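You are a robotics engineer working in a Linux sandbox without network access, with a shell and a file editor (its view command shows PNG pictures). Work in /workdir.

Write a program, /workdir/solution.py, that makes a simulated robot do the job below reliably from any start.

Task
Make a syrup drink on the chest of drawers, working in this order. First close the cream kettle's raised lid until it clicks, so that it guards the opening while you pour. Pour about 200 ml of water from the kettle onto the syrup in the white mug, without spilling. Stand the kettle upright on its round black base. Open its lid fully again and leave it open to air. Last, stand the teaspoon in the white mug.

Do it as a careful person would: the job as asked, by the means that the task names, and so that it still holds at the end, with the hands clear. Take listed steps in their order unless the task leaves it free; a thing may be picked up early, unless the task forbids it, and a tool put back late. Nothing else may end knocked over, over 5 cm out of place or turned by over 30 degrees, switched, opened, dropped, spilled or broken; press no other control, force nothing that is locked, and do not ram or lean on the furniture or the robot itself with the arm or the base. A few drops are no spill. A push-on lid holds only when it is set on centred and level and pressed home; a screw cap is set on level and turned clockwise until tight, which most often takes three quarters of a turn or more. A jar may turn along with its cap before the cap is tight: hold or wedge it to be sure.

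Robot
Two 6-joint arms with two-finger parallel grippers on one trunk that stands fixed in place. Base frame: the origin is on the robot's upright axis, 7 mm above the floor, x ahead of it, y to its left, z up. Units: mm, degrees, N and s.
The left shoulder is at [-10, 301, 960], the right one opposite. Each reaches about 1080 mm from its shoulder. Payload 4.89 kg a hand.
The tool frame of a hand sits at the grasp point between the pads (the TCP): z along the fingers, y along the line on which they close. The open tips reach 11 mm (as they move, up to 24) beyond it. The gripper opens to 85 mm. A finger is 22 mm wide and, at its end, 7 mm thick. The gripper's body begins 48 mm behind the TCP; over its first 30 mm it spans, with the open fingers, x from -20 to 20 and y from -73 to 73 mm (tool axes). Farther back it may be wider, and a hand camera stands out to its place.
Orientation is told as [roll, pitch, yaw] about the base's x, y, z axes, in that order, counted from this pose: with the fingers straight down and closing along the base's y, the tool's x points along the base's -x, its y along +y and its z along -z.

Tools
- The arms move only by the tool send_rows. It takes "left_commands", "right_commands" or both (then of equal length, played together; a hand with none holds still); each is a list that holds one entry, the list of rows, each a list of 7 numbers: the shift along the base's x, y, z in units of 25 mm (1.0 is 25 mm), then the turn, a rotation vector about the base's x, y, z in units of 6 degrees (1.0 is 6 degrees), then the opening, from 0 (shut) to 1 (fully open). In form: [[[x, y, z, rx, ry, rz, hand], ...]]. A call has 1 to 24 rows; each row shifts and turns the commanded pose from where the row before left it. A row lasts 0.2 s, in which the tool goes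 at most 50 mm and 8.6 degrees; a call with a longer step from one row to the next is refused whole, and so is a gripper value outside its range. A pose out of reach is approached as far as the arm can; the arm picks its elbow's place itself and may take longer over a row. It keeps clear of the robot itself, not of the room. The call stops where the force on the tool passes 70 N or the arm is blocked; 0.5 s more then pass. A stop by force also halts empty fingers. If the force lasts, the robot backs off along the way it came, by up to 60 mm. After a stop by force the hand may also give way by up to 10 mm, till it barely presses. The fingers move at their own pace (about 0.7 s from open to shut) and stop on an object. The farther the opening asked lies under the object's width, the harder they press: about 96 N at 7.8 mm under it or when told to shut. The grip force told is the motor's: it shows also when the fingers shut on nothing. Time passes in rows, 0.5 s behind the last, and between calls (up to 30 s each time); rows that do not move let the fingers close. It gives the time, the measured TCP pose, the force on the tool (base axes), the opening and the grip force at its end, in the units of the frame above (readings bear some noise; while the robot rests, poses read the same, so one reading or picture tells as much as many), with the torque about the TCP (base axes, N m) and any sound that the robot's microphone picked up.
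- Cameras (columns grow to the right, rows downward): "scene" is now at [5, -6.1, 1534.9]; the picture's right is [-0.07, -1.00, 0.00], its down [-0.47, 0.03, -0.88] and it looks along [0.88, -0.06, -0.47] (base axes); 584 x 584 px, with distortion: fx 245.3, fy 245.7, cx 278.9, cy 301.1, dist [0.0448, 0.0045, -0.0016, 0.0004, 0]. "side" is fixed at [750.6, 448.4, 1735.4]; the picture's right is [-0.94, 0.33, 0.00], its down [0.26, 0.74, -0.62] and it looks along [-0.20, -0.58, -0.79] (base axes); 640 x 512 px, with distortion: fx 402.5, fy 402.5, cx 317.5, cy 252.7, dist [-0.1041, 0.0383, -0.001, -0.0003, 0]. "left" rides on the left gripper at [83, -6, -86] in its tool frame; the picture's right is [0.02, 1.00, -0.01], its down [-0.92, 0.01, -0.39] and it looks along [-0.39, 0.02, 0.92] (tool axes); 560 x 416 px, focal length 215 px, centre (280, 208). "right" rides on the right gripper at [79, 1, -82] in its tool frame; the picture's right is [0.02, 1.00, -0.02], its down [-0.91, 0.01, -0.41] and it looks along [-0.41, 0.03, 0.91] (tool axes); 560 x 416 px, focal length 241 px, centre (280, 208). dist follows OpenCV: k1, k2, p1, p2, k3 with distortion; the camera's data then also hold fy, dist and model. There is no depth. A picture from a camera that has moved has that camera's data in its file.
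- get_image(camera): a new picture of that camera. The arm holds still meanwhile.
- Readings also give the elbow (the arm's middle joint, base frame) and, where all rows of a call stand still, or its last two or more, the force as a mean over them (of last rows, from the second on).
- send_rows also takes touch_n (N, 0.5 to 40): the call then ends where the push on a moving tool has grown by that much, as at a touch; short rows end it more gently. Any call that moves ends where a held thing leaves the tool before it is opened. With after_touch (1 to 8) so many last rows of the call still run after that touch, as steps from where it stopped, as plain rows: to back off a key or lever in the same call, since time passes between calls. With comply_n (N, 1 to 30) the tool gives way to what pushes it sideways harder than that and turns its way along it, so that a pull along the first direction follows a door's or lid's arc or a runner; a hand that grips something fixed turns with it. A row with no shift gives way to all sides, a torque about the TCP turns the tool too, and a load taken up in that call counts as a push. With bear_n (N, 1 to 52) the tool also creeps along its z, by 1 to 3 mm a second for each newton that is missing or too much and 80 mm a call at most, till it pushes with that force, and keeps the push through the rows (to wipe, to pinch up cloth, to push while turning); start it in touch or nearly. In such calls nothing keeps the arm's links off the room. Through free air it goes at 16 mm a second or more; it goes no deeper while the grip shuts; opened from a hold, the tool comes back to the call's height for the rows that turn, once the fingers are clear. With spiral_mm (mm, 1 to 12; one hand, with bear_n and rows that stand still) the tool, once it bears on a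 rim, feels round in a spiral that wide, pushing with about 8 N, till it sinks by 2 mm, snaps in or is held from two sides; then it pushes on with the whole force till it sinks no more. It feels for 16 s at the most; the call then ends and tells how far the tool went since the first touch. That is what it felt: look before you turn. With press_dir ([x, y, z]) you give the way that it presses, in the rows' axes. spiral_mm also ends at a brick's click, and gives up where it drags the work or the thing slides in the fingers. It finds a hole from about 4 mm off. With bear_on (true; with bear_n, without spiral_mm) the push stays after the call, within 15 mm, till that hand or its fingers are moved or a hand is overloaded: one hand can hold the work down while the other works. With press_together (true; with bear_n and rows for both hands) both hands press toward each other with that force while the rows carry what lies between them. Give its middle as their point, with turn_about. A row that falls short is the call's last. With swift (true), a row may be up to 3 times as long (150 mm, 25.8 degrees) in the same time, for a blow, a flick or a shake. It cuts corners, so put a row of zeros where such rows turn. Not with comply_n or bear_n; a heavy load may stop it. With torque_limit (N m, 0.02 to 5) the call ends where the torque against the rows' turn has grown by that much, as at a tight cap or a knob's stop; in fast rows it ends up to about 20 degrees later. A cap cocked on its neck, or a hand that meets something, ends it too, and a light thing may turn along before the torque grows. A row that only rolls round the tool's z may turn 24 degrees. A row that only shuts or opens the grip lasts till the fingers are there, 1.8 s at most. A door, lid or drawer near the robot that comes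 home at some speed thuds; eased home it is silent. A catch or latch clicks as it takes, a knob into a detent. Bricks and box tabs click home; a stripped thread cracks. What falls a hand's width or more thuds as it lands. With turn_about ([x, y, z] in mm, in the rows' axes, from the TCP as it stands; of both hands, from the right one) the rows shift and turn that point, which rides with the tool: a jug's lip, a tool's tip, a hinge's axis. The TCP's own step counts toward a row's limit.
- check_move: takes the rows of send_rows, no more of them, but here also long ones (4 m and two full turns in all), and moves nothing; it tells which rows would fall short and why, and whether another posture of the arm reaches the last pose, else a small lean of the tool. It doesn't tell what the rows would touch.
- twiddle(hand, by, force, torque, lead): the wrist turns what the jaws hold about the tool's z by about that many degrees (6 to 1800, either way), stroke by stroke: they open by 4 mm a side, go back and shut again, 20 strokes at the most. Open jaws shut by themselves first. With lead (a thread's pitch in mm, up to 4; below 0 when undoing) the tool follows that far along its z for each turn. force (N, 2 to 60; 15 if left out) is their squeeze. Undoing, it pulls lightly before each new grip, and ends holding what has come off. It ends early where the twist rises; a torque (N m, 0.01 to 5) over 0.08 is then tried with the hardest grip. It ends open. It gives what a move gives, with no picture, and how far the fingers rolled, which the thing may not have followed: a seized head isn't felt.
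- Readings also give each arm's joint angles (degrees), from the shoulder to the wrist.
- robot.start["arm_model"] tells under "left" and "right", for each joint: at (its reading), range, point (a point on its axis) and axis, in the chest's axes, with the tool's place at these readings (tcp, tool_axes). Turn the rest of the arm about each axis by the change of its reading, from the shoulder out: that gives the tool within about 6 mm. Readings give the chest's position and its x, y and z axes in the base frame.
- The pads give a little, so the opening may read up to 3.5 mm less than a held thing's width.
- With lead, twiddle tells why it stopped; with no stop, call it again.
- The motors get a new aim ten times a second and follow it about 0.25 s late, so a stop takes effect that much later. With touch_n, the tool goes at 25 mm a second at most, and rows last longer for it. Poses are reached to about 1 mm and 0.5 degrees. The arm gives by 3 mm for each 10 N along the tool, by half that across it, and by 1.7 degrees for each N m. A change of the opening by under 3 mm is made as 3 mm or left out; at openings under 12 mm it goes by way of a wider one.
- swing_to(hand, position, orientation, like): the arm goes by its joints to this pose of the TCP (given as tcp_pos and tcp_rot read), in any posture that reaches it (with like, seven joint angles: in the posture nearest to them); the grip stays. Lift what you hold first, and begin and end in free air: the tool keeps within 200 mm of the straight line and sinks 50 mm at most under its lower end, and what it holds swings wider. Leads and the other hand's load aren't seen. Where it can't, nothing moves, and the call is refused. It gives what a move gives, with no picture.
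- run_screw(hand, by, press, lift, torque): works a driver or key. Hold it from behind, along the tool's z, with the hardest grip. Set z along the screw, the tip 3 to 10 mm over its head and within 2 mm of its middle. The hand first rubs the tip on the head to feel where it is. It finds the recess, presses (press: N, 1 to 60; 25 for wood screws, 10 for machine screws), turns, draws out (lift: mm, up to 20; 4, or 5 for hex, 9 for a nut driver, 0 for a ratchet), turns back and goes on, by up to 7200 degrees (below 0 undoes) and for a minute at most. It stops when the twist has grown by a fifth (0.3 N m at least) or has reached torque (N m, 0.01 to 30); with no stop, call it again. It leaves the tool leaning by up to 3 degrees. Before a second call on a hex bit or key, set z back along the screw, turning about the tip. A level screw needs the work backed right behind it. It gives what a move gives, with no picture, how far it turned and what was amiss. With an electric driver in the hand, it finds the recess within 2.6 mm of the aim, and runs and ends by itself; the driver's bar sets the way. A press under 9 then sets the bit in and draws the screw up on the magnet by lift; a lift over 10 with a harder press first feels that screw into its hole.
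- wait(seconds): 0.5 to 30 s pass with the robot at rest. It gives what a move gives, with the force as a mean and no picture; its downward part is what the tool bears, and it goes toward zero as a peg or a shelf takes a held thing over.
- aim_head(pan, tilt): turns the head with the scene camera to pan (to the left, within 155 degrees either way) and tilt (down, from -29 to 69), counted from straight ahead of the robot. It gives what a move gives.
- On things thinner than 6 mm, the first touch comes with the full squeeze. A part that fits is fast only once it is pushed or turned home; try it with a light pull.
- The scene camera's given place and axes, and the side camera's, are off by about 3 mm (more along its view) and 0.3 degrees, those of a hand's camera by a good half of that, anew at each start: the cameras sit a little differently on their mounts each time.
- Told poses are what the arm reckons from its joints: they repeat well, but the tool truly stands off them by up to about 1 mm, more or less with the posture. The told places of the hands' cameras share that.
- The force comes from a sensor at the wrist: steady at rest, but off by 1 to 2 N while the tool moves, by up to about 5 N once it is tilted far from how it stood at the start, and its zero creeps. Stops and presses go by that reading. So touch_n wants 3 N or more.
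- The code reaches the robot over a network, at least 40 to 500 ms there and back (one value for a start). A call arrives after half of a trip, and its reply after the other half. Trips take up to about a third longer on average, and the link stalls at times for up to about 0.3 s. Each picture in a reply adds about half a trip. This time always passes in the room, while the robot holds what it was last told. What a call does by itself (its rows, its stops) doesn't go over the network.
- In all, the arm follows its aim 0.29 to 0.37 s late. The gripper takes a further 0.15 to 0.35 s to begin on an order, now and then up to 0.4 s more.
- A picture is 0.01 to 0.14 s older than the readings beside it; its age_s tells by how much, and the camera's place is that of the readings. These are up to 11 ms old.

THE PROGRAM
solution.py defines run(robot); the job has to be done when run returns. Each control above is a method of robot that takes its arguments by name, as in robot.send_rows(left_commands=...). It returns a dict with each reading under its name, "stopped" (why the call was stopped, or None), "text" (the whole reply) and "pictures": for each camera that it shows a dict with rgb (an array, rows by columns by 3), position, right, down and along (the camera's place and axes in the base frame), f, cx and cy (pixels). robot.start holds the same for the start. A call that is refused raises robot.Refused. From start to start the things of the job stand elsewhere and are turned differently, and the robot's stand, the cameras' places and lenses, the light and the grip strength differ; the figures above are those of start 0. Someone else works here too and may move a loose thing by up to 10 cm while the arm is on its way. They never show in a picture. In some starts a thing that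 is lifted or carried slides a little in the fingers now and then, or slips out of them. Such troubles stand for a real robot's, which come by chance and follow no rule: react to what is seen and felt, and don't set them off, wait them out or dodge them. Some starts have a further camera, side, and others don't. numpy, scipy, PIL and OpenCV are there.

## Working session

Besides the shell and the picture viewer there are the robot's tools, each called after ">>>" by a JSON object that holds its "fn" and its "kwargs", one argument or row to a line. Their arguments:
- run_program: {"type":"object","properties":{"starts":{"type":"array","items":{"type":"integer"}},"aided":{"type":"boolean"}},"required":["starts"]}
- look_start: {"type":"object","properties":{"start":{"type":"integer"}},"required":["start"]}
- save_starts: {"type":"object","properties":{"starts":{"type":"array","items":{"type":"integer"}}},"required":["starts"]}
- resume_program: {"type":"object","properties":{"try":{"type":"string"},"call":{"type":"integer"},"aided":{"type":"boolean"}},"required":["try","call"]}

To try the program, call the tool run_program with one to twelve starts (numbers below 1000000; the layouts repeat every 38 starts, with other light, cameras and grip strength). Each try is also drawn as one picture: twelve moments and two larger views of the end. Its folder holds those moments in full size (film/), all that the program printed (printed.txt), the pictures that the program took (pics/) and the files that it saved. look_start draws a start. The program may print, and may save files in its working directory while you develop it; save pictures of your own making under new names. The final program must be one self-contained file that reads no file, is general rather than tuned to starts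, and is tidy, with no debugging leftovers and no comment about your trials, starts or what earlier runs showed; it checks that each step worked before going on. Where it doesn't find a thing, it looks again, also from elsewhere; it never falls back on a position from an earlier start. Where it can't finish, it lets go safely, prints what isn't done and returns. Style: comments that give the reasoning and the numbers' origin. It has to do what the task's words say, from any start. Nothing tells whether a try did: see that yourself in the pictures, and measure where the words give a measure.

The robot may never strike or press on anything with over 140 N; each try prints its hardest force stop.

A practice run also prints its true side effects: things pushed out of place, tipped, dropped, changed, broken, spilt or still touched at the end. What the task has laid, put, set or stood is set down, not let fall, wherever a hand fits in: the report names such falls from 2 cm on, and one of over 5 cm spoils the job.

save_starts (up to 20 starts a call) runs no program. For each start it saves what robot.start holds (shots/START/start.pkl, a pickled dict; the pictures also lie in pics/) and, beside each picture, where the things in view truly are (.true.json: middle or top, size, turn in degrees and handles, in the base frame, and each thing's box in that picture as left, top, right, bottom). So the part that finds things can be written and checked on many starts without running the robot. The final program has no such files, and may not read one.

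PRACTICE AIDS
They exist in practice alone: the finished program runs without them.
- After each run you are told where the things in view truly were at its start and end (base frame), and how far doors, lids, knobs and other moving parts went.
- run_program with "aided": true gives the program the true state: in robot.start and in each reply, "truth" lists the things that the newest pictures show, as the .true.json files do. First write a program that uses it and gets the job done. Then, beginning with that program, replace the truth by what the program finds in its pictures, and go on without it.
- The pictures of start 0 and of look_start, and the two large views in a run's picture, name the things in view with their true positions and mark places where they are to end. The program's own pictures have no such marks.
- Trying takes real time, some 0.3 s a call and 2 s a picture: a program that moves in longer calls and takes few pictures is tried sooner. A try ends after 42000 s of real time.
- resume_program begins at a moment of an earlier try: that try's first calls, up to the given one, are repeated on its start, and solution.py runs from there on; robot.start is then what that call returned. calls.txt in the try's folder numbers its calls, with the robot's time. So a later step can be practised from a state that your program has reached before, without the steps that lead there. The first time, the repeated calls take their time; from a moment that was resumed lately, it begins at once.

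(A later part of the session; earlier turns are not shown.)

>>> {"fn": "run_program", "kwargs": {
  "starts": [38,39,41,43,44,47,50,55,56,58,62,64],
  "aided": true
}}

```text
start 38: the program ran to its end; ended at 42 s after 23 calls; force stops 0; side effects: none; picture: runs/008_start38/film.png
truly, at the start (base frame, mm): kettle lid middle [755.0, -349.0, 1036.0], turned to 82.0 degrees (shut 0.0, open 82.0); kettle middle [757.0, -328.0, 881.0], turned -97.0 degrees; mug middle [827.0, -72.0, 817.0], turned 98.0 degrees; kettle base middle [760.0, -297.0, 782.0], turned -97.0 degrees; teaspoon middle [830.0, 129.0, 778.0], turned -89.0 degrees
truly, at the end (base frame, mm): kettle lid middle [755.0, -349.0, 1036.0], turned to 82.0 degrees (shut 0.0, open 82.0); kettle middle [757.0, -328.0, 881.0], turned -97.0 degrees; mug middle [827.0, -72.0, 817.0], turned 98.0 degrees; kettle base middle [760.0, -297.0, 782.0], turned -97.0 degrees; teaspoon middle [830.0, 129.0, 778.0], turned -89.0 degrees; kettle switch middle [661.0, -340.0, 808.0], turned to 0.0 degrees (shut 0.0, open 14.0); flask cup middle [992.0, 5.0, 996.0], turned -47.0 degrees; lid middle [914.0, -421.0, 975.0], turned -103.0 degrees; water bottle middle [914.0, -421.0, 874.0], turned -103.0 degrees; tumbler middle [716.0, 117.0, 816.0], turned -88.0 degrees; vacuum flask middle [992.0, 5.0, 894.0], turned -47.0 degrees; lid middle [947.0, 186.0, 875.0], turned -55.0 degrees; kettle base plug middle [1033.0, -210.0, 985.0], turned -97.0 degrees; tea tin middle [947.0, 186.0, 826.0], turned -55.0 degrees; kettle base cord middle [961.0, -224.0, 814.0]; top chest drawer middle [756.0, -109.0, 653.0], slid to 0.0 (shut 0.0, open 334.0)
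truly, parts that move: kettle lid turns from 0 (shut) to 82 (open) degrees: 82 at the start, 82 to 82 on the way, 82 at the end; kettle switch turns from 0 (shut) to 14 (open) degrees: 0 at the start, 0 to 0 on the way, 0 at the end; top chest drawer slides from 0 (shut) to 334 (open) mm: 0 at the start, 0 to 0 on the way, 0 at the end

start 39: the program ran to its end; ended at 34 s after 23 calls; force stops 0; side effects: none; picture: runs/008_start39/film.png
truly, at the start (base frame, mm): kettle lid middle [806.0, -153.0, 1097.0], turned to 82.0 degrees (shut 0.0, open 82.0); kettle middle [804.0, -130.0, 936.0], turned -87.0 degrees; mug middle [769.0, 132.0, 869.0], turned -88.0 degrees; kettle base middle [803.0, -99.0, 832.0], turned -87.0 degrees; teaspoon middle [709.0, 431.0, 828.0], turned -148.0 degrees
truly, at the end (base frame, mm): kettle lid middle [806.0, -153.0, 1097.0], turned to 82.0 degrees (shut 0.0, open 82.0); kettle middle [804.0, -130.0, 936.0], turned -87.0 degrees; mug middle [769.0, 132.0, 869.0], turned -88.0 degrees; kettle base middle [803.0, -99.0, 832.0], turned -87.0 degrees; teaspoon middle [709.0, 431.0, 828.0], turned -148.0 degrees; kettle switch middle [708.0, -160.0, 859.0], turned to 0.0 degrees (shut 0.0, open 14.0); lid middle [959.0, -222.0, 1034.0], turned -69.0 degrees; water bottle middle [959.0, -222.0, 929.0], turned -69.0 degrees; tumbler middle [682.0, 293.0, 867.0], turned -111.0 degrees; flask cup middle [983.0, 217.0, 1056.0], turned -135.0 degrees; vacuum flask middle [983.0, 217.0, 949.0], turned -135.0 degrees; lid middle [929.0, 421.0, 930.0], turned -101.0 degrees; tea tin middle [929.0, 421.0, 878.0], turned -101.0 degrees; kettle base cord middle [996.0, 13.0, 866.0]; kettle base plug middle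 [1067.0, 41.0, 1044.0], turned -87.0 degrees; top chest drawer middle [764.0, 95.0, 698.0], slid to 0.0 (shut 0.0, open 348.0)
truly, parts that move: kettle lid turns from 0 (shut) to 82 (open) degrees: 82 at the start, 82 to 82 on the way, 82 at the end; kettle switch turns from 0 (shut) to 14 (open) degrees: 0 at the start, 0 to 0 on the way, 0 at the end; top chest drawer slides from 0 (shut) to 348 (open) mm: 0 at the start, 0 to 0 on the way, 0 at the end

start 41: the program ran to its end; ended at 38 s after 23 calls; force stops 0; side effects: none; picture: runs/008_start41/film.png
truly, at the start (base frame, mm): kettle lid middle [753.0, -217.0, 1081.0], turned to 82.0 degrees (shut 0.0, open 82.0); kettle middle [751.0, -196.0, 922.0], turned -88.0 degrees; mug middle [628.0, 322.0, 856.0], turned 35.0 degrees; kettle base middle [750.0, -164.0, 820.0], turned -88.0 degrees; teaspoon middle [764.0, 352.0, 815.0], turned -66.0 degrees; tumbler middle [672.0, 225.0, 854.0], turned -135.0 degrees; kettle switch middle [656.0, -223.0, 846.0], turned to 0.0 degrees (shut 0.0, open 14.0)
truly, at the end (base frame, mm): kettle lid middle [753.0, -217.0, 1081.0], turned to 82.0 degrees (shut 0.0, open 82.0); kettle middle [751.0, -196.0, 922.0], turned -88.0 degrees; mug middle [628.0, 322.0, 856.0], turned 35.0 degrees; kettle base middle [750.0, -164.0, 820.0], turned -88.0 degrees; teaspoon middle [764.0, 352.0, 815.0], turned -66.0 degrees; kettle switch middle [656.0, -223.0, 846.0], turned to 0.0 degrees (shut 0.0, open 14.0); lid middle [912.0, -287.0, 1018.0], turned -129.0 degrees; water bottle middle [912.0, -287.0, 915.0], turned -129.0 degrees; tumbler middle [672.0, 225.0, 854.0], turned -135.0 degrees; kettle base cord middle [942.0, -58.0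, 853.0]; lid middle [899.0, 371.0, 916.0], turned -52.0 degrees; kettle base plug middle [1013.0, -32.0, 1028.0], turned -88.0 degrees; tea tin middle [899.0, 371.0, 865.0], turned -52.0 degrees; top chest drawer middle [716.0, 27.0, 688.0], slid to 0.0 (shut 0.0, open 343.0); vacuum flask middle [900.0, 93.0, 935.0], turned -111.0 degrees
truly, parts that move: kettle lid turns from 0 (shut) to 82 (open) degrees: 82 at the start, 82 to 82 on the way, 82 at the end; kettle switch turns from 0 (shut) to 14 (open) degrees: 0 at the start, 0 to 0 on the way, 0 at the end; top chest drawer slides from 0 (shut) to 343 (open) mm: 0 at the start, 0 to 0 on the way, 0 at the end

start 43: the program ran to its end; ended at 33 s after 23 calls; force stops 0; side effects: none; picture: runs/008_start43/film.png
truly, at the start (base frame, mm): kettle lid middle [693.0, -347.0, 1096.0], turned to 82.0 degrees (shut 0.0, open 82.0); kettle middle [694.0, -325.0, 935.0], turned -96.0 degrees; mug middle [699.0, -89.0, 868.0], turned 132.0 degrees; kettle base middle [698.0, -293.0, 831.0], turned -96.0 degrees; teaspoon middle [652.0, 243.0, 827.0], turned -108.0 degrees; tumbler middle [633.0, 49.0, 866.0], turned -124.0 degrees
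truly, at the end (base frame, mm): kettle lid middle [693.0, -347.0, 1096.0], turned to 82.0 degrees (shut 0.0, open 82.0); kettle middle [694.0, -325.0, 935.0], turned -96.0 degrees; mug middle [699.0, -89.0, 868.0], turned 132.0 degrees; kettle base middle [698.0, -293.0, 831.0], turned -96.0 degrees; teaspoon middle [652.0, 243.0, 827.0], turned -108.0 degrees; kettle switch middle [595.0, -339.0, 858.0], turned to 0.0 degrees (shut 0.0, open 14.0); flask cup middle [832.0, -17.0, 1055.0], turned -80.0 degrees; lid middle [840.0, -435.0, 1033.0], turned -109.0 degrees; water bottle middle [840.0, -435.0, 927.0], turned -109.0 degrees; vacuum flask middle [832.0, -17.0, 948.0], turned -80.0 degrees; tumbler middle [633.0, 49.0, 866.0], turned -124.0 degrees; kettle base cord middle [906.0, -213.0, 864.0]; kettle base plug middle [981.0, -197.0, 1043.0], turned -96.0 degrees; lid middle [933.0, 190.0, 928.0], turned -136.0 degrees; tea tin middle [933.0, 190.0, 877.0], turned -136.0 degrees; top chest drawer middle [690.0, -96.0, 697.0], slid to 0.0 (shut 0.0, open 348.0)
truly, parts that move: kettle lid turns from 0 (shut) to 82 (open) degrees: 82 at the start, 82 to 82 on the way, 82 at the end; kettle switch turns from 0 (shut) to 14 (open) degrees: 0 at the start, 0 to 0 on the way, 0 at the end; top chest drawer slides from 0 (shut) to 348 (open) mm: 0 at the start, 0 to 0 on the way, 0 at the end

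start 44: the program ran to its end; ended at 37 s after 23 calls; force stops 0; side effects: none; picture: runs/008_start44/film.png
truly, at the start (base frame, mm): kettle lid middle [728.0, -212.0, 1073.0], turned to 82.0 degrees (shut 0.0, open 82.0); kettle middle [727.0, -190.0, 914.0], turned -89.0 degrees; mug middle [753.0, 114.0, 848.0], turned -104.0 degrees; kettle base middle [726.0, -159.0, 812.0], turned -89.0 degrees; teaspoon middle [588.0, 382.0, 808.0], turned -20.0 degrees; kettle switch middle [631.0, -216.0, 839.0], turned to 0.0 degrees (shut 0.0, open 14.0)
truly, at the end (base frame, mm): kettle lid middle [728.0, -212.0, 1073.0], turned to 82.0 degrees (shut 0.0, open 82.0); kettle middle [727.0, -190.0, 914.0], turned -89.0 degrees; mug middle [753.0, 114.0, 848.0], turned -104.0 degrees; kettle base middle [726.0, -159.0, 812.0], turned -89.0 degrees; teaspoon middle [588.0, 382.0, 808.0], turned -20.0 degrees; kettle switch middle [631.0, -216.0, 839.0], turned to 0.0 degrees (shut 0.0, open 14.0); lid middle [793.0, 356.0, 908.0], turned -134.0 degrees; flask cup middle [924.0, 146.0, 1033.0], turned -104.0 degrees; lid middle [906.0, -258.0, 1011.0], turned -129.0 degrees; tumbler middle [662.0, 201.0, 847.0], turned -59.0 degrees; water bottle middle [906.0, -258.0, 907.0], turned -129.0 degrees; tea tin middle [793.0, 356.0, 857.0], turned -134.0 degrees; vacuum flask middle [924.0, 146.0, 927.0], turned -104.0 degrees; kettle base cord middle [920.0, -56.0, 845.0]; kettle base plug middle [992.0, -31.0, 1021.0], turned -89.0 degrees; top chest drawer middle [696.0, 33.0, 680.0], slid to 0.0 (shut 0.0, open 343.0)
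truly, parts that move: kettle lid turns from 0 (shut) to 82 (open) degrees: 82 at the start, 82 to 82 on the way, 82 at the end; kettle switch turns from 0 (shut) to 14 (open) degrees: 0 at the start, 0 to 0 on the way, 0 at the end; top chest drawer slides from 0 (shut) to 343 (open) mm: 0 at the start, 0 to 0 on the way, 0 at the end

start 47: the program ran to its end; ended at 34 s after 23 calls; force stops 0; side effects: none; picture: runs/008_start47/film.png
truly, at the start (base frame, mm): kettle lid middle [793.0, -151.0, 1082.0], turned to 82.0 degrees (shut 0.0, open 82.0); kettle middle [791.0, -129.0, 924.0], turned -85.0 degrees; mug middle [813.0, 117.0, 857.0], turned 131.0 degrees; kettle base middle [789.0, -98.0, 821.0], turned -85.0 degrees; teaspoon middle [797.0, 318.0, 817.0], turned 63.0 degrees
truly, at the end (base frame, mm): kettle lid middle [793.0, -151.0, 1082.0], turned to 82.0 degrees (shut 0.0, open 82.0); kettle middle [791.0, -129.0, 924.0], turned -85.0 degrees; mug middle [813.0, 117.0, 857.0], turned 131.0 degrees; kettle base middle [789.0, -98.0, 821.0], turned -85.0 degrees; teaspoon middle [797.0, 318.0, 817.0], turned 63.0 degrees; flask cup middle [875.0, 207.0, 1042.0], turned -103.0 degrees; kettle switch middle [697.0, -161.0, 848.0], turned to 0.0 degrees (shut 0.0, open 14.0); vacuum flask middle [875.0, 207.0, 936.0], turned -103.0 degrees; lid middle [970.0, -187.0, 1020.0], turned -68.0 degrees; water bottle middle [970.0, -187.0, 916.0], turned -68.0 degrees; lid middle [917.0, 334.0, 917.0], turned -88.0 degrees; tumbler middle [636.0, 269.0, 856.0], turned -76.0 degrees; tea tin middle [917.0, 334.0, 866.0], turned -88.0 degrees; kettle base plug middle [1046.0, 45.0, 1030.0], turned -85.0 degrees; kettle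 base cord middle [976.0, 16.0, 854.0]; top chest drawer middle [747.0, 91.0, 689.0], slid to 0.0 (shut 0.0, open 343.0)
truly, parts that move: kettle lid turns from 0 (shut) to 82 (open) degrees: 82 at the start, 82 to 82 on the way, 82 at the end; kettle switch turns from 0 (shut) to 14 (open) degrees: 0 at the start, 0 to 0 on the way, 0 at the end; top chest drawer slides from 0 (shut) to 343 (open) mm: 0 at the start, 0 to 0 on the way, 0 at the end

start 50: the program ran to its end; ended at 32 s after 23 calls; force stops 0; side effects: none; picture: runs/008_start50/film.png
truly, at the start (base frame, mm): kettle lid middle [767.0, -195.0, 1056.0], turned to 82.0 degrees (shut 0.0, open 82.0); kettle middle [766.0, -173.0, 901.0], turned -88.0 degrees; mug middle [779.0, 40.0, 836.0], turned 14.0 degrees; kettle base middle [764.0, -143.0, 800.0], turned -88.0 degrees; teaspoon middle [784.0, 294.0, 796.0], turned 104.0 degrees
truly, at the end (base frame, mm): kettle lid middle [767.0, -195.0, 1056.0], turned to 82.0 degrees (shut 0.0, open 82.0); kettle middle [766.0, -173.0, 901.0], turned -88.0 degrees; mug middle [779.0, 40.0, 836.0], turned 14.0 degrees; kettle base middle [764.0, -143.0, 800.0], turned -88.0 degrees; teaspoon middle [784.0, 294.0, 796.0], turned 104.0 degrees; kettle switch middle [672.0, -201.0, 826.0], turned to 0.0 degrees (shut 0.0, open 14.0); flask cup middle [883.0, 192.0, 1017.0], turned -30.0 degrees; lid middle [931.0, -276.0, 995.0], turned -44.0 degrees; water bottle middle [931.0, -276.0, 894.0], turned -44.0 degrees; vacuum flask middle [883.0, 192.0, 913.0], turned -30.0 degrees; tumbler middle [624.0, 151.0, 834.0], turned -96.0 degrees; kettle base plug middle [1022.0, -12.0, 1005.0], turned -88.0 degrees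; kettle base cord middle [952.0, -37.0, 833.0]; lid middle [927.0, 383.0, 894.0], turned -131.0 degrees; tea tin middle [927.0, 383.0, 845.0], turned -131.0 degrees; top chest drawer middle [730.0, 44.0, 671.0], slid to 0.0 (shut 0.0, open 336.0)
truly, parts that move: kettle lid turns from 0 (shut) to 82 (open) degrees: 82 at the start, 82 to 82 on the way, 82 at the end; kettle switch turns from 0 (shut) to 14 (open) degrees: 0 at the start, 0 to 0 on the way, 0 at the end; top chest drawer slides from 0 (shut) to 336 (open) mm: 0 at the start, 0 to 0 on the way, 0 at the end

start 55: the program ran to its end; ended at 38 s after 23 calls; force stops 0; side effects: none; picture: runs/008_start55/film.png
truly, at the start (base frame, mm): kettle lid middle [766.0, -230.0, 1044.0], turned to 82.0 degrees (shut 0.0, open 82.0); kettle middle [765.0, -209.0, 890.0], turned -90.0 degrees; mug middle [784.0, 14.0, 826.0], turned -10.0 degrees; kettle base middle [765.0, -178.0, 791.0], turned -90.0 degrees; teaspoon middle [648.0, 338.0, 787.0], turned -92.0 degrees; kettle switch middle [671.0, -232.0, 817.0], turned to 0.0 degrees (shut 0.0, open 14.0)
truly, at the end (base frame, mm): kettle lid middle [766.0, -230.0, 1044.0], turned to 82.0 degrees (shut 0.0, open 82.0); kettle middle [765.0, -209.0, 890.0], turned -90.0 degrees; mug middle [784.0, 14.0, 826.0], turned -10.0 degrees; kettle base middle [765.0, -178.0, 791.0], turned -90.0 degrees; teaspoon middle [648.0, 338.0, 787.0], turned -92.0 degrees; kettle switch middle [671.0, -232.0, 817.0], turned to 0.0 degrees (shut 0.0, open 14.0); flask cup middle [866.0, 73.0, 1005.0], turned -57.0 degrees; vacuum flask middle [866.0, 73.0, 903.0], turned -57.0 degrees; tumbler middle [694.0, 119.0, 824.0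], turned -138.0 degrees; lid middle [943.0, -310.0, 984.0], turned -39.0 degrees; water bottle middle [943.0, -310.0, 883.0], turned -39.0 degrees; lid middle [962.0, 263.0, 884.0], turned -121.0 degrees; kettle base cord middle [956.0, -83.0, 823.0]; kettle base plug middle [1026.0, -61.0, 994.0], turned -90.0 degrees; tea tin middle [962.0, 263.0, 835.0], turned -121.0 degrees; top chest drawer middle [740.0, 8.0, 662.0], slid to 0.0 (shut 0.0, open 333.0)
truly, parts that move: kettle lid turns from 0 (shut) to 82 (open) degrees: 82 at the start, 82 to 82 on the way, 82 at the end; kettle switch turns from 0 (shut) to 14 (open) degrees: 0 at the start, 0 to 0 on the way, 0 at the end; top chest drawer slides from 0 (shut) to 333 (open) mm: 0 at the start, 0 to 0 on the way, 0 at the end

start 56: the program ran to its end; ended at 41 s after 23 calls; force stops 0; side effects: none; picture: runs/008_start56/film.png
truly, at the start (base frame, mm): kettle lid middle [790.0, -140.0, 1082.0], turned to 82.0 degrees (shut 0.0, open 82.0); kettle middle [787.0, -118.0, 920.0], turned -84.0 degrees; mug middle [759.0, 120.0, 853.0], turned -67.0 degrees; kettle base middle [784.0, -86.0, 816.0], turned -84.0 degrees; teaspoon middle [800.0, 325.0, 812.0], turned -11.0 degrees; tumbler middle [615.0, 267.0, 851.0], turned -51.0 degrees
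truly, at the end (base frame, mm): kettle lid middle [790.0, -140.0, 1082.0], turned to 82.0 degrees (shut 0.0, open 82.0); kettle middle [787.0, -118.0, 920.0], turned -84.0 degrees; mug middle [759.0, 120.0, 853.0], turned -67.0 degrees; kettle base middle [784.0, -86.0, 816.0], turned -84.0 degrees; teaspoon middle [800.0, 325.0, 812.0], turned -11.0 degrees; kettle switch middle [691.0, -152.0, 843.0], turned to 0.0 degrees (shut 0.0, open 14.0); tumbler middle [615.0, 267.0, 851.0], turned -51.0 degrees; flask cup middle [968.0, 233.0, 1041.0], turned -117.0 degrees; lid middle [1002.0, -169.0, 1018.0], turned -120.0 degrees; water bottle middle [1002.0, -169.0, 913.0], turned -120.0 degrees; lid middle [839.0, 437.0, 914.0], turned -51.0 degrees; vacuum flask middle [968.0, 233.0, 933.0], turned -117.0 degrees; tea tin middle [839.0, 437.0, 862.0], turned -51.0 degrees; kettle base cord middle [972.0, 34.0, 850.0]; kettle base plug middle [1043.0, 65.0, 1029.0], turned -84.0 degrees; top chest drawer middle [737.0, 106.0, 682.0], slid to 0.0 (shut 0.0, open 349.0)
truly, parts that move: kettle lid turns from 0 (shut) to 82 (open) degrees: 82 at the start, 82 to 82 on the way, 82 at the end; kettle switch turns from 0 (shut) to 14 (open) degrees: 0 at the start, 0 to 0 on the way, 0 at the end; top chest drawer slides from 0 (shut) to 349 (open) mm: 0 at the start, 0 to 0 on the way, 0 at the end

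start 58: the program ran to its end; ended at 39 s after 23 calls; force stops 0; side effects: none; picture: runs/008_start58/film.png
truly, at the start (base frame, mm): kettle lid middle [710.0, -258.0, 1078.0], turned to 82.0 degrees (shut 0.0, open 82.0); kettle middle [711.0, -236.0, 919.0], turned -95.0 degrees; mug middle [752.0, 166.0, 853.0], turned 100.0 degrees; kettle base middle [714.0, -204.0, 817.0], turned -95.0 degrees; teaspoon middle [668.0, 63.0, 813.0], turned -10.0 degrees; kettle switch middle [613.0, -252.0, 844.0], turned to 0.0 degrees (shut 0.0, open 14.0); tumbler middle [628.0, 217.0, 852.0], turned -53.0 degrees; flask cup middle [853.0, 108.0, 1038.0], turned -114.0 degrees
truly, at the end (base frame, mm): kettle lid middle [710.0, -258.0, 1078.0], turned to 82.0 degrees (shut 0.0, open 82.0); kettle middle [711.0, -236.0, 919.0], turned -95.0 degrees; mug middle [752.0, 166.0, 853.0], turned 100.0 degrees; kettle base middle [714.0, -204.0, 817.0], turned -95.0 degrees; teaspoon middle [668.0, 63.0, 813.0], turned -10.0 degrees; kettle switch middle [613.0, -252.0, 844.0], turned to 0.0 degrees (shut 0.0, open 14.0); flask cup middle [853.0, 108.0, 1038.0], turned -114.0 degrees; lid middle [856.0, 286.0, 913.0], turned -83.0 degrees; tumbler middle [628.0, 217.0, 852.0], turned -53.0 degrees; vacuum flask middle [853.0, 108.0, 932.0], turned -114.0 degrees; tea tin middle [856.0, 286.0, 862.0], turned -83.0 degrees; lid middle [917.0, -320.0, 1016.0], turned -118.0 degrees; water bottle middle [917.0, -320.0, 912.0], turned -118.0 degrees; kettle base cord middle [917.0, -121.0, 850.0]; kettle base plug middle [991.0, -104.0, 1026.0], turned -95.0 degrees; top chest drawer middle [703.0, -11.0, 685.0], slid to 0.0 (shut 0.0, open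 343.0)
truly, parts that move: kettle lid turns from 0 (shut) to 82 (open) degrees: 82 at the start, 82 to 82 on the way, 82 at the end; kettle switch turns from 0 (shut) to 14 (open) degrees: 0 at the start, 0 to 0 on the way, 0 at the end; top chest drawer slides from 0 (shut) to 343 (open) mm: 0 at the start, 0 to 0 on the way, 0 at the end

start 62: the program ran to its end; ended at 39 s after 23 calls; force stops 0; side effects: none; picture: runs/008_start62/film.png
truly, at the start (base frame, mm): kettle lid middle [769.0, -315.0, 1099.0], turned to 82.0 degrees (shut 0.0, open 82.0); kettle middle [769.0, -293.0, 937.0], turned -92.0 degrees; mug middle [742.0, -110.0, 869.0], turned -29.0 degrees; kettle base middle [770.0, -260.0, 832.0], turned -92.0 degrees; teaspoon middle [808.0, 206.0, 828.0], turned -48.0 degrees
truly, at the end (base frame, mm): kettle lid middle [769.0, -315.0, 1099.0], turned to 82.0 degrees (shut 0.0, open 82.0); kettle middle [769.0, -293.0, 937.0], turned -92.0 degrees; mug middle [742.0, -110.0, 869.0], turned -29.0 degrees; kettle base middle [770.0, -260.0, 832.0], turned -92.0 degrees; teaspoon middle [808.0, 206.0, 828.0], turned -48.0 degrees; kettle switch middle [670.0, -314.0, 859.0], turned to 0.0 degrees (shut 0.0, open 14.0); tumbler middle [658.0, 56.0, 868.0], turned -64.0 degrees; lid middle [946.0, -436.0, 1035.0], turned -141.0 degrees; water bottle middle [946.0, -436.0, 929.0], turned -141.0 degrees; flask cup middle [949.0, -11.0, 1057.0], turned -75.0 degrees; vacuum flask middle [949.0, -11.0, 950.0], turned -75.0 degrees; lid middle [885.0, 248.0, 930.0], turned -145.0 degrees; kettle base cord middle [974.0, -166.0, 866.0]; kettle base plug middle [1048.0, -145.0, 1045.0], turned -92.0 degrees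; tea tin middle [885.0, 248.0, 878.0], turned -145.0 degrees; top chest drawer middle [750.0, -64.0, 697.0], slid to 0.0 (shut 0.0, open 350.0)
truly, parts that move: kettle lid turns from 0 (shut) to 82 (open) degrees: 82 at the start, 82 to 82 on the way, 82 at the end; kettle switch turns from 0 (shut) to 14 (open) degrees: 0 at the start, 0 to 0 on the way, 0 at the end; top chest drawer slides from 0 (shut) to 350 (open) mm: 0 at the start, 0 to 0 on the way, 0 at the end

start 64: the program ran to its end; ended at 32 s after 23 calls; force stops 0; side effects: none; picture: runs/008_start64/film.png
truly, at the start (base frame, mm): kettle lid middle [777.0, -306.0, 1107.0], turned to 82.0 degrees (shut 0.0, open 82.0); kettle middle [780.0, -284.0, 944.0], turned -97.0 degrees; mug middle [800.0, -76.0, 875.0], turned -95.0 degrees; kettle base middle [783.0, -252.0, 838.0], turned -97.0 degrees; teaspoon middle [729.0, 270.0, 834.0], turned 90.0 degrees
truly, at the end (base frame, mm): kettle lid middle [777.0, -306.0, 1107.0], turned to 82.0 degrees (shut 0.0, open 82.0); kettle middle [780.0, -284.0, 944.0], turned -97.0 degrees; mug middle [800.0, -76.0, 875.0], turned -95.0 degrees; kettle base middle [783.0, -252.0, 838.0], turned -97.0 degrees; teaspoon middle [729.0, 270.0, 834.0], turned 90.0 degrees; kettle switch middle [678.0, -296.0, 866.0], turned to 0.0 degrees (shut 0.0, open 14.0); flask cup middle [941.0, 70.0, 1065.0], turned -156.0 degrees; vacuum flask middle [941.0, 70.0, 957.0], turned -156.0 degrees; tumbler middle [783.0, 159.0, 874.0], turned -126.0 degrees; lid middle [935.0, 203.0, 937.0], turned -104.0 degrees; lid middle [986.0, -447.0, 1043.0], turned -108.0 degrees; water bottle middle [986.0, -447.0, 936.0], turned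 -108.0 degrees; tea tin middle [935.0, 203.0, 885.0], turned -104.0 degrees; kettle base cord middle [996.0, -175.0, 872.0]; kettle base plug middle [1073.0, -160.0, 1053.0], turned -97.0 degrees; top chest drawer middle [780.0, -52.0, 702.0], slid to 0.0 (shut 0.0, open 353.0)
truly, parts that move: kettle lid turns from 0 (shut) to 82 (open) degrees: 82 at the start, 82 to 82 on the way, 82 at the end; kettle switch turns from 0 (shut) to 14 (open) degrees: 0 at the start, 0 to 0 on the way, 0 at the end; top chest drawer slides from 0 (shut) to 353 (open) mm: 0 at the start, 0 to 0 on the way, 0 at the end
```

```bash
cd /workdir && ls && ls dev src runs && cat src/a_geom.py src/b_arm.py
```

```text
dev
pics
runs
shots
solution.py
src
start0
dev:
aid.py
e1.py
e2.py
e3.py
e4.py
e5.py
e6.py
geo.py
kin.py
lib0.py
mont.py
summ.py
top.py
vp.py

runs:
003_start3
004_start2
005_start2
006_start0
006_start2
006_start37
007_start0
007_start1
007_start37
008_start38
008_start39
008_start41
008_start43
008_start44
008_start47
008_start50
008_start55
008_start56
008_start58
008_start62
008_start64

src:
a_geom.py
b_arm.py
import itertools

import cv2
import numpy as np
from scipy import ndimage
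from scipy.spatial.transform import Rotation

# ---------------------------------------------------------------------------
# Geometry. Lengths are in mm and angles in degrees; a pose is a 4 x 4 matrix.
# ---------------------------------------------------------------------------

X, Y, Z = np.eye(3)


class Unfinished(Exception):
    """A step cannot be done or did not work."""


def unit(v):
    v = np.asarray(v, float)
    return v / (np.linalg.norm(v, axis=-1, keepdims=True) + 1e-12)


def heading(angle):
    """Level unit vector(s) at this angle from the x axis."""
    a = np.radians(angle)
    return np.stack([np.cos(a), np.sin(a), np.zeros_like(a)], -1)


def bearing(v):
    return float(np.degrees(np.arctan2(v[1], v[0])))


def shift(v):
    pose = np.eye(4)
    pose[:3, 3] = v
    return pose


def turn(rotvec, about=(0, 0, 0)):
    """Turn by a rotation vector about a point."""
    pose = np.eye(4)
    pose[:3, :3] = Rotation.from_rotvec(rotvec, degrees=True).as_matrix()
    pose[:3, 3] = about - pose[:3, :3] @ about
    return pose


def apply(pose, points):
    return np.asarray(points, float) @ pose[:3, :3].T + pose[:3, 3]


def difference(a, b):
    """Shift and rotation vector that lead from pose a to pose b."""
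    rotvec = Rotation.from_matrix(b[:3, :3] @ a[:3, :3].T).as_rotvec(degrees=True)
    return b[:3, 3] - a[:3, 3], rotvec


def between(a, b, share):
    move, rotvec = difference(a, b)
    return shift(move * share) @ turn(rotvec * share, a[:3, 3]) @ a


def tool_pose(place, yaw=0, dip=90, point=(0, 0, 0)):
    """Tool pose that puts `point` (tool axes) at `place`. The fingers point
    towards `yaw`, `dip` under the level; the camera is below or behind them."""
    down = np.diag([-1.0, 1, -1, 1])
    return shift(place) @ turn(Z * yaw) @ turn(Y * (dip - 90)) @ down @ shift(-np.asarray(point, float))


def backed(pose, distance):
    """The tool pose drawn back along its fingers."""
    return pose @ shift(-Z * distance)


# ---------------------------------------------------------------------------
# The arms. Link lengths and ranges are those of robot.start["arm_model"]; only
# the starting posture (elbow up, wrist not flipped) is used.
# ---------------------------------------------------------------------------

HANDS = ("left", "right")
SIDE = {"left": -1, "right": 1}
OTHER = {"left": "right", "right": "left"}
UPPER_ARM, FOREARM, WRIST_OFFSET, WRIST_LINK, TOOL_LENGTH = 425.0, 392.2, 134.0, 100.0, 242.0
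FULL_OPENING = 85.0
# Narrower than the true ranges, to keep off the stops, the stretched elbow and
# the wrist's singular posture.
JOINT_RANGE = np.array([[-120, 120], [-60, 90], [14, 158], [-50, 266], [18, 162], [-172, 172]])


def shoulder(hand):
    return np.array([60.0, -420.0 * SIDE[hand], 960.0])


def joints_for(hand, pose):
    """Joint angles that reach a tool pose, or None if it is out of range."""
    side, along = SIDE[hand], pose[:3, 2]
    wrist = pose[:3, 3] - TOOL_LENGTH * along - shoulder(hand)
    radius = np.hypot(*wrist[:2])
    if radius < 1.5 * WRIST_OFFSET:
        return None
    azimuth = np.arctan2(wrist[1], wrist[0]) - side * np.arcsin(WRIST_OFFSET / radius)
    ahead = heading(np.degrees(azimuth))
    across = np.cross(Z, ahead)
    link = unit(np.cross(along, across))
    out, up = (wrist - WRIST_LINK * link) @ ahead, wrist[2] - WRIST_LINK * link[2]
    elbow = np.arccos(np.clip((out**2 + up**2 - UPPER_ARM**2 - FOREARM**2) / (2 * UPPER_ARM * FOREARM), -1, 1))
    lift = np.arctan2(out, up) - np.arctan2(FOREARM * np.sin(elbow), UPPER_ARM + FOREARM * np.cos(elbow))
    roll = np.arctan2(np.cross(pose[:3, 0], link) @ along, -link @ pose[:3, 0])
    joints = np.degrees([side * azimuth, lift, elbow, lift + elbow + np.arctan2(link[2], link @ ahead),
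                         np.arccos(np.clip(side * along @ across, -1, 1)), side * roll])
    return joints if np.all((joints > JOINT_RANGE[:, 0]) & (joints < JOINT_RANGE[:, 1])) else None


def arm_chain(hand, joints):
    """Tool pose and the arm's centre line, from the upper arm to the wrist."""
    side = SIDE[hand]
    _, lift, elbow, pitch, swing, roll = np.radians(joints)
    ahead = heading(side * joints[0])
    inward = side * np.cross(Z, ahead)
    knee = shoulder(hand) + UPPER_ARM * (np.sin(lift) * ahead + np.cos(lift) * Z)
    cuff = knee + FOREARM * (np.sin(lift + elbow) * ahead + np.cos(lift + elbow) * Z)
    pitch -= lift + elbow
    link = np.cos(pitch) * ahead + np.sin(pitch) * Z
    wrist = cuff + WRIST_OFFSET * inward + WRIST_LINK * link
    along = np.cos(swing) * inward + np.sin(swing) * (np.sin(pitch) * ahead - np.cos(pitch) * Z)
    first = -np.cos(roll) * link - side * np.sin(roll) * np.cross(along, link)
    pose = shift(wrist + TOOL_LENGTH * along)
    pose[:3, :3] = np.c_[first, np.cross(along, first), along]
    return pose, [knee + WRIST_OFFSET * inward, knee, cuff, cuff + WRIST_OFFSET * inward, wrist]


def arm_balls(hand, joints, opening):
    """Balls (x, y, z, radius) that cover an arm. The gripper's outline is the
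    one given for the robot; housings and camera are sized from pictures."""
    pose, chain = arm_chain(hand, joints)
    half = opening / 2
    knuckle = 64 + 0.22 * half
    corners = [(11, half + 8, z) for z in (23, 5, -13)] + [(14, half + 25, -22)]
    corners += [(20, y, z) for y in (knuckle / 3, knuckle) for z in (-48, -78)]
    tool = [(sx * x, sy * y, z, 0) for x, y, z in corners for sx in (-1, 1) for sy in (-1, 1)]
    tool += [(0, 0, z, 42) for z in (-110, -145, -180, -215, -258)]
    tool += [(86, 0, -96, 29), (55, 0, -112, 18)]  # the camera and its bracket
    tool = np.array(tool, float)
    tool[:, :3] = apply(pose, tool[:, :3])
    links = [np.c_[np.linspace(a, b, count), np.linspace(*radii, count)] for a, b, count, radii
             in zip(chain, chain[1:], (3, 10, 5, 4), ((65, 65), (55, 44), (48, 48), (48, 46)))]
    return np.vstack([tool] + links)


def ball_gap(a, b):
    return (np.linalg.norm(a[:, None, :3] - b[None, :, :3], axis=2) - a[:, None, 3] - b[None, :, 3]).min()


class Arms:
    """Sends eased paths as rows and keeps track of the commanded poses."""

    ROW_TIME, MAX_ROWS = 0.2, 24

    def __init__(self, robot):
        self.robot = robot
        self.reply = robot.start
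        self.pose = {hand: self.measured(hand) for hand in HANDS}
        self.opening = {hand: min(self.gap(hand), FULL_OPENING) for hand in HANDS}

    def measured(self, hand):
        roll, pitch, yaw = self.reply[hand + "_tcp_rot"]
        angles = turn(Z * yaw) @ turn(Y * pitch) @ turn(X * roll)
        return shift(self.reply[hand + "_tcp_pos"]) @ angles @ tool_pose((0, 0, 0))

    def joints(self, hand):
        return np.delete(self.reply[hand + "_joint angles"], 2)  # the third reading is no joint

    def balls(self, hand):
        return arm_balls(hand, self.joints(hand), self.gap(hand))

    def gap(self, hand):
        return self.reply[hand + "_finger_gap"]

    def force(self, hand):
        return np.array(self.reply.get(hand + "_mean force", self.reply[hand + "_force"]))

    def heard(self, sound):
        return sound in str(self.reply.get("heard", ""))

    def wait(self, seconds):
        self.reply = self.robot.wait(seconds=seconds)

    def send(self, tracks, **options):
        """One call with a row for each pose of each hand. Tells why it stopped, if it did."""
        for hand, poses in tracks.items():
            rows = []
            for pose in poses:
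                move, rotvec = difference(self.pose[hand], pose)
                rows.append(np.r_[move / 25, rotvec / 6, self.opening[hand] / FULL_OPENING].tolist())
                self.pose[hand] = pose
            options[hand + "_commands"] = [rows]
        self.reply = self.robot.send_rows(**options)
        if self.reply["stopped"]:
            for hand in tracks:
                self.pose[hand] = self.measured(hand)
        return self.reply["stopped"]

    def move(self, hand, poses, speed=160, spin=28, opening=None):
        """Follows the poses at a mean speed (mm/s) and spin (degrees/s). Each
        call starts and ends softly, so water stays calm and pictures sharp."""
        if opening is not None:
            self.opening[hand] = opening
        poses = [self.pose[hand]] + list(poses)
        legs = [difference(a, b) for a, b in zip(poses, poses[1:])]
        times = np.cumsum([0] + [max(np.linalg.norm(move) / speed, np.linalg.norm(rotvec) / spin, 1e-6)
                                 for move, rotvec in legs])
        calls = int(np.ceil(times[-1] / (self.ROW_TIME * self.MAX_ROWS)))
        rows = int(np.ceil(times[-1] / (self.ROW_TIME * calls)))
        pace = np.minimum(np.minimum(np.arange(1, rows + 1), np.arange(rows, 0, -1)), 2.5)
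        for call in range(calls):
            at = np.interp((call + np.cumsum(pace) / pace.sum()) * times[-1] / calls, times, range(len(poses)))
            leg = np.minimum(at.astype(int), len(legs) - 1)
            stopped = self.send({hand: [between(poses[i], poses[i + 1], a - i) for i, a in zip(leg, at)]})
            if stopped:
                return stopped
        return None

    def grip(self, hand, opening):
        """Sets the opening, waits for the fingers and gives the gap reached."""
        self.opening[hand] = opening
        self.send({hand: [self.pose[hand]] * 2})
        return self.gap(hand)

    def feel(self, hand, way, force, step=1.5):
        """Creeps along `way` and tells whether the push grew by `force`."""
        rows = int(np.clip(np.ceil(np.linalg.norm(way) / step), 1, self.MAX_ROWS))
        poses = [shift(way * (i + 1) / rows) @ self.pose[hand] for i in range(rows)]
        return bool(self.send({hand: poses}, touch_n=force))
```

```bash
cd /workdir && cat dev/aid.py dev/e6.py dev/geo.py dev/vp.py dev/top.py
```

```text
import pickle
np.set_printoptions(precision=1,suppress=True,linewidth=200)
def log(*a):
    with open('log.txt','a') as f: print(*a,file=f)
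TRUTH={}
class Spy:
    """dev wrapper: logs calls, saves pictures with truth"""
    def __init__(s,r):
        s.r=r; s.start=r.start; s.Refused=r.Refused; s.n=0; s.last=r.start; s.note(r.start); s.tag=''
    def note(s,r):
        for t in r.get('truth') or []: TRUTH[t['name']]=t
    def __getattr__(s,name):
        def call(**k):
            r=getattr(s.r,name)(**k); s.n+=1; s.note(r)
            if name=='get_image':
                p=dict(r['pictures'][k['camera']]); p['truth']=dict(TRUTH); p['read']={a:v for a,v in s.last.items() if a not in('pictures','truth','text')}; p['cam']=k['camera']; p['t']=r.get('t')
                p['rgb']=cv2.imencode('.png',p['rgb'])[1]
                pickle.dump(p,open(f'p{s.n:03d}_{k["camera"]}_{s.tag}.pkl','wb'))
            else:
                s.last=r
                ex=[l[:90] for l in r['text'].split('\n') if not l.startswith(('t:','left_','right_','chest','head','left joints','right joints','stops so'))]
                for h in HANDS:
                    if h+'_commands' in k or (name=='wait' and h=='right'):
                        log(f'  #{s.n}',r['t'],h[0],r[h+'_tcp_pos'],'F',r.get(h+'_mean force',r[h+'_force']),r[h+'_wrist_torque'],'g',r[h+'_finger_gap'],*ex)
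            return r
        return call
def true_kettle(T):
    s=T['kettle']['size'][0]/219; y=T['kettle']['yaw']+180
    o=np.array(T['kettle']['centre'])+32*s*heading(y); o[2]=T['kettle']['foot_top_z'][0]
    return shift(o)@turn(Z*y),s
def true_mug(T):
    m=T['mug']; c=np.array(m['centre'])-(m['size'][0]-m['size'][1])/2*heading(m['yaw']); c[2]=m['foot_top_z'][1]; return c
def run(robot):
    robot=Spy(robot); A=Arms(robot); T=TRUTH
    rng=np.random.default_rng(int(robot.start['left_tcp_pos'][0]*10))
    def pic(c,tag): robot.tag=tag; robot.get_image(camera=c)
    K,s=true_kettle(T); table=T['kettle base']['foot_top_z'][0]; O=np.r_[K[:2,3],table]+rng.normal(0,6,3)
    A.move('left',[tool_pose((420,400,1260))]); A.move('right',[tool_pose((400,-350,1260))]); robot.aim_head(pan=0,tilt=42)
    for c in('scene','left','right'): pic(c,'park')
    A.move('left',[tool_pose(O+[-70,460,400])]); pic('left','A')
    A.move('left',[tool_pose(O+[-80,230,390],0,85)]); pic('left','B')
    S=np.r_[T['teaspoon']['centre'][:2],table]
    A.move('left',[tool_pose(S+[0,0,300])]); pic('left','spoon')
    A.move('right',[tool_pose(O+[-80,0,400])]); pic('right','A')
    A.move('right',[tool_pose(O+[-150,-70,300],0,45)]); pic('right','B')
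    yaw=bearing(K[:3,0])-90
    kn=K@turn(-Y*82,np.array([-62,0,199])*s)@tool_pose(np.array([12.5,0,223])*s,-90,35,(4,0,14))
    A.move('right',[backed(kn,60)],opening=50); pic('right','knob')
    A.move('right',[tool_pose(O+[-150,-100,260],0,35)])
    h=K@turn(Y*3.4,np.array([-122,0,132])*s)@tool_pose(np.array([-122,0,132])*s,-90,12,(0,0,3))
    A.move('right',[backed(h,80)],opening=55); pic('right','handle'); log(A.joints('right'))
    M=true_mug(T)
    A.move('left',[tool_pose(M+[-60,100,200],-20)]); pic('left','mug')
import numpy as np,cv2,pickle,glob,json
from lib0 import *
from mont import mont
def load(f): return pickle.load(open(glob.glob(f)[0],'rb'))
def project(c,P):
    d=np.asarray(P,float)-c['position']; z=d@c['along']; x=d@c['right']/z; y=d@c['down']/z
    if c.get('dist') is not None:
        k1,k2,p1,p2,k3=c['dist']; r=x*x+y*y; g=1+k1*r+k2*r*r+k3*r**3
        x,y=x*g+2*p1*x*y+p2*(r+2*x*x),y*g+p1*(r+2*y*y)+2*p2*x*y
    return np.stack([c['cx']+c['f']*x,c['cy']+c.get('fy',c['f'])*y],-1)
def ray(c,uv):
    uv=np.asarray(uv,float)
    K=np.array([[c['f'],0,c['cx']],[0,c.get('fy',c['f']),c['cy']],[0,0,1]])
    n=cv2.undistortPoints(uv.reshape(-1,1,2),K,np.array(c.get('dist',np.zeros(5)),float)).reshape(uv.shape)
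    d=n[...,:1]*c['right']+n[...,1:]*c['down']+c['along']
    return d/np.linalg.norm(d,axis=-1,keepdims=True)
def hit(c,uv,z):
    d=ray(c,uv); return c['position']+d*((z-c['position'][2])/d[...,2])[...,None]
def rect(c,o,a,b,ar,br,k=4,grid=10,g=0.6):
    A,B=np.meshgrid(np.arange(ar[0],ar[1],1/k),np.arange(br[1],br[0],-1/k))
    P=o+A[...,None]*a+B[...,None]*b
    uv=(project(c,P)-0.5).astype(np.float32)
    im=cv2.remap(c['rgb'][...,::-1].copy(),uv[...,0],uv[...,1],cv2.INTER_CUBIC)
    im=(255*(im/255.)**g).astype('uint8')
    if grid:
        ov=im.copy()
        for x in range(int(np.ceil(ar[0]/grid))*grid,int(ar[1]),grid):
            X=int((x-ar[0])*k); cv2.line(ov,(X,0),(X,9999),(0,255,0) if x%50 else (0,0,255),1)
            if x%(2*grid)==0: cv2.putText(im,str(x),(X-10,im.shape[0]-5),0,0.4,(0,255,255));cv2.putText(ov,str(x),(X-10,im.shape[0]-5),0,0.4,(0,255,255))
        for y in range(int(np.ceil(br[0]/grid))*grid,int(br[1]),grid):
            Y=int((br[1]-y)*k); cv2.line(ov,(0,Y),(9999,Y),(0,255,0) if y%50 else (0,0,255),1)
            if y%(2*grid)==0: cv2.putText(im,str(y),(0,Y+4),0,0.4,(0,255,255));cv2.putText(ov,str(y),(0,Y+4),0,0.4,(0,255,255))
        im=cv2.addWeighted(im,.75,ov,.25,0)
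    return im
import sys,glob,pickle,cv2,os
from mont import mont
# usage: vp.py out cols scale files...
out=sys.argv[1];cols=int(sys.argv[2]);sc=float(sys.argv[3])
ims=[];lab=[]
for f in sys.argv[4:]:
    im=pickle.load(open(f,'rb'))['rgb'][...,::-1] if f.endswith('pkl') else cv2.imread(f)
    g=float(os.environ.get('G',1))
    if g!=1: im=(255*(im/255.)**g).astype('uint8')
    if os.environ.get('C'):
        a=[int(x) for x in os.environ['C'].split(',')]; im=im[a[1]:a[3],a[0]:a[2]]
    ims.append(cv2.resize(im,None,fx=sc,fy=sc,interpolation=cv2.INTER_CUBIC if sc>1 else cv2.INTER_AREA)); p=f.split('/'); lab.append([x for x in p if '_start' in x][0][:16]+' '+p[-1][:-4] if '_start' in f else f)
mont(ims,cols,out,lab)
from geo import *
def tr(s):
    th={}
    for f in glob.glob(f'../shots/{s}/pics/*.true.json'):
        for t in json.load(open(f))['things']: th[t['name']]=t
    return th
if __name__=='__main__':
  for a in (0,20):
    ims=[]
    for s in range(a,min(a+20,38)):
        d=load(f'../shots/{s}/start.pkl');T=tr(s);B=np.array(T['kettle base']['centre']);B[2]=T['kettle base']['foot_top_z'][0]
        ims.append(rect(d['pictures']['side'],B,np.array([0,-1.,0]),np.array([1.,0,0]),(-680,280),(-320,320),k=.5,grid=100))
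    mont(ims,4,f'/tmp/top{a}.png',list(range(a,a+20)))
  d=load('../shots/0/start.pkl');c=d['pictures']['scene']
  print(hit(c,[[390,455],[410,500],[432,550]],-7)); print(hit(c,[[186,410],[401,419],[372,341],[214,339]],771))
  c=load('../runs/003_start3/p04*'); print(hit(c,np.array([[138,130],[450,110]])/1.15,808), hit(c,np.array([[240,35],[560,8]])/1.15,-7))
```

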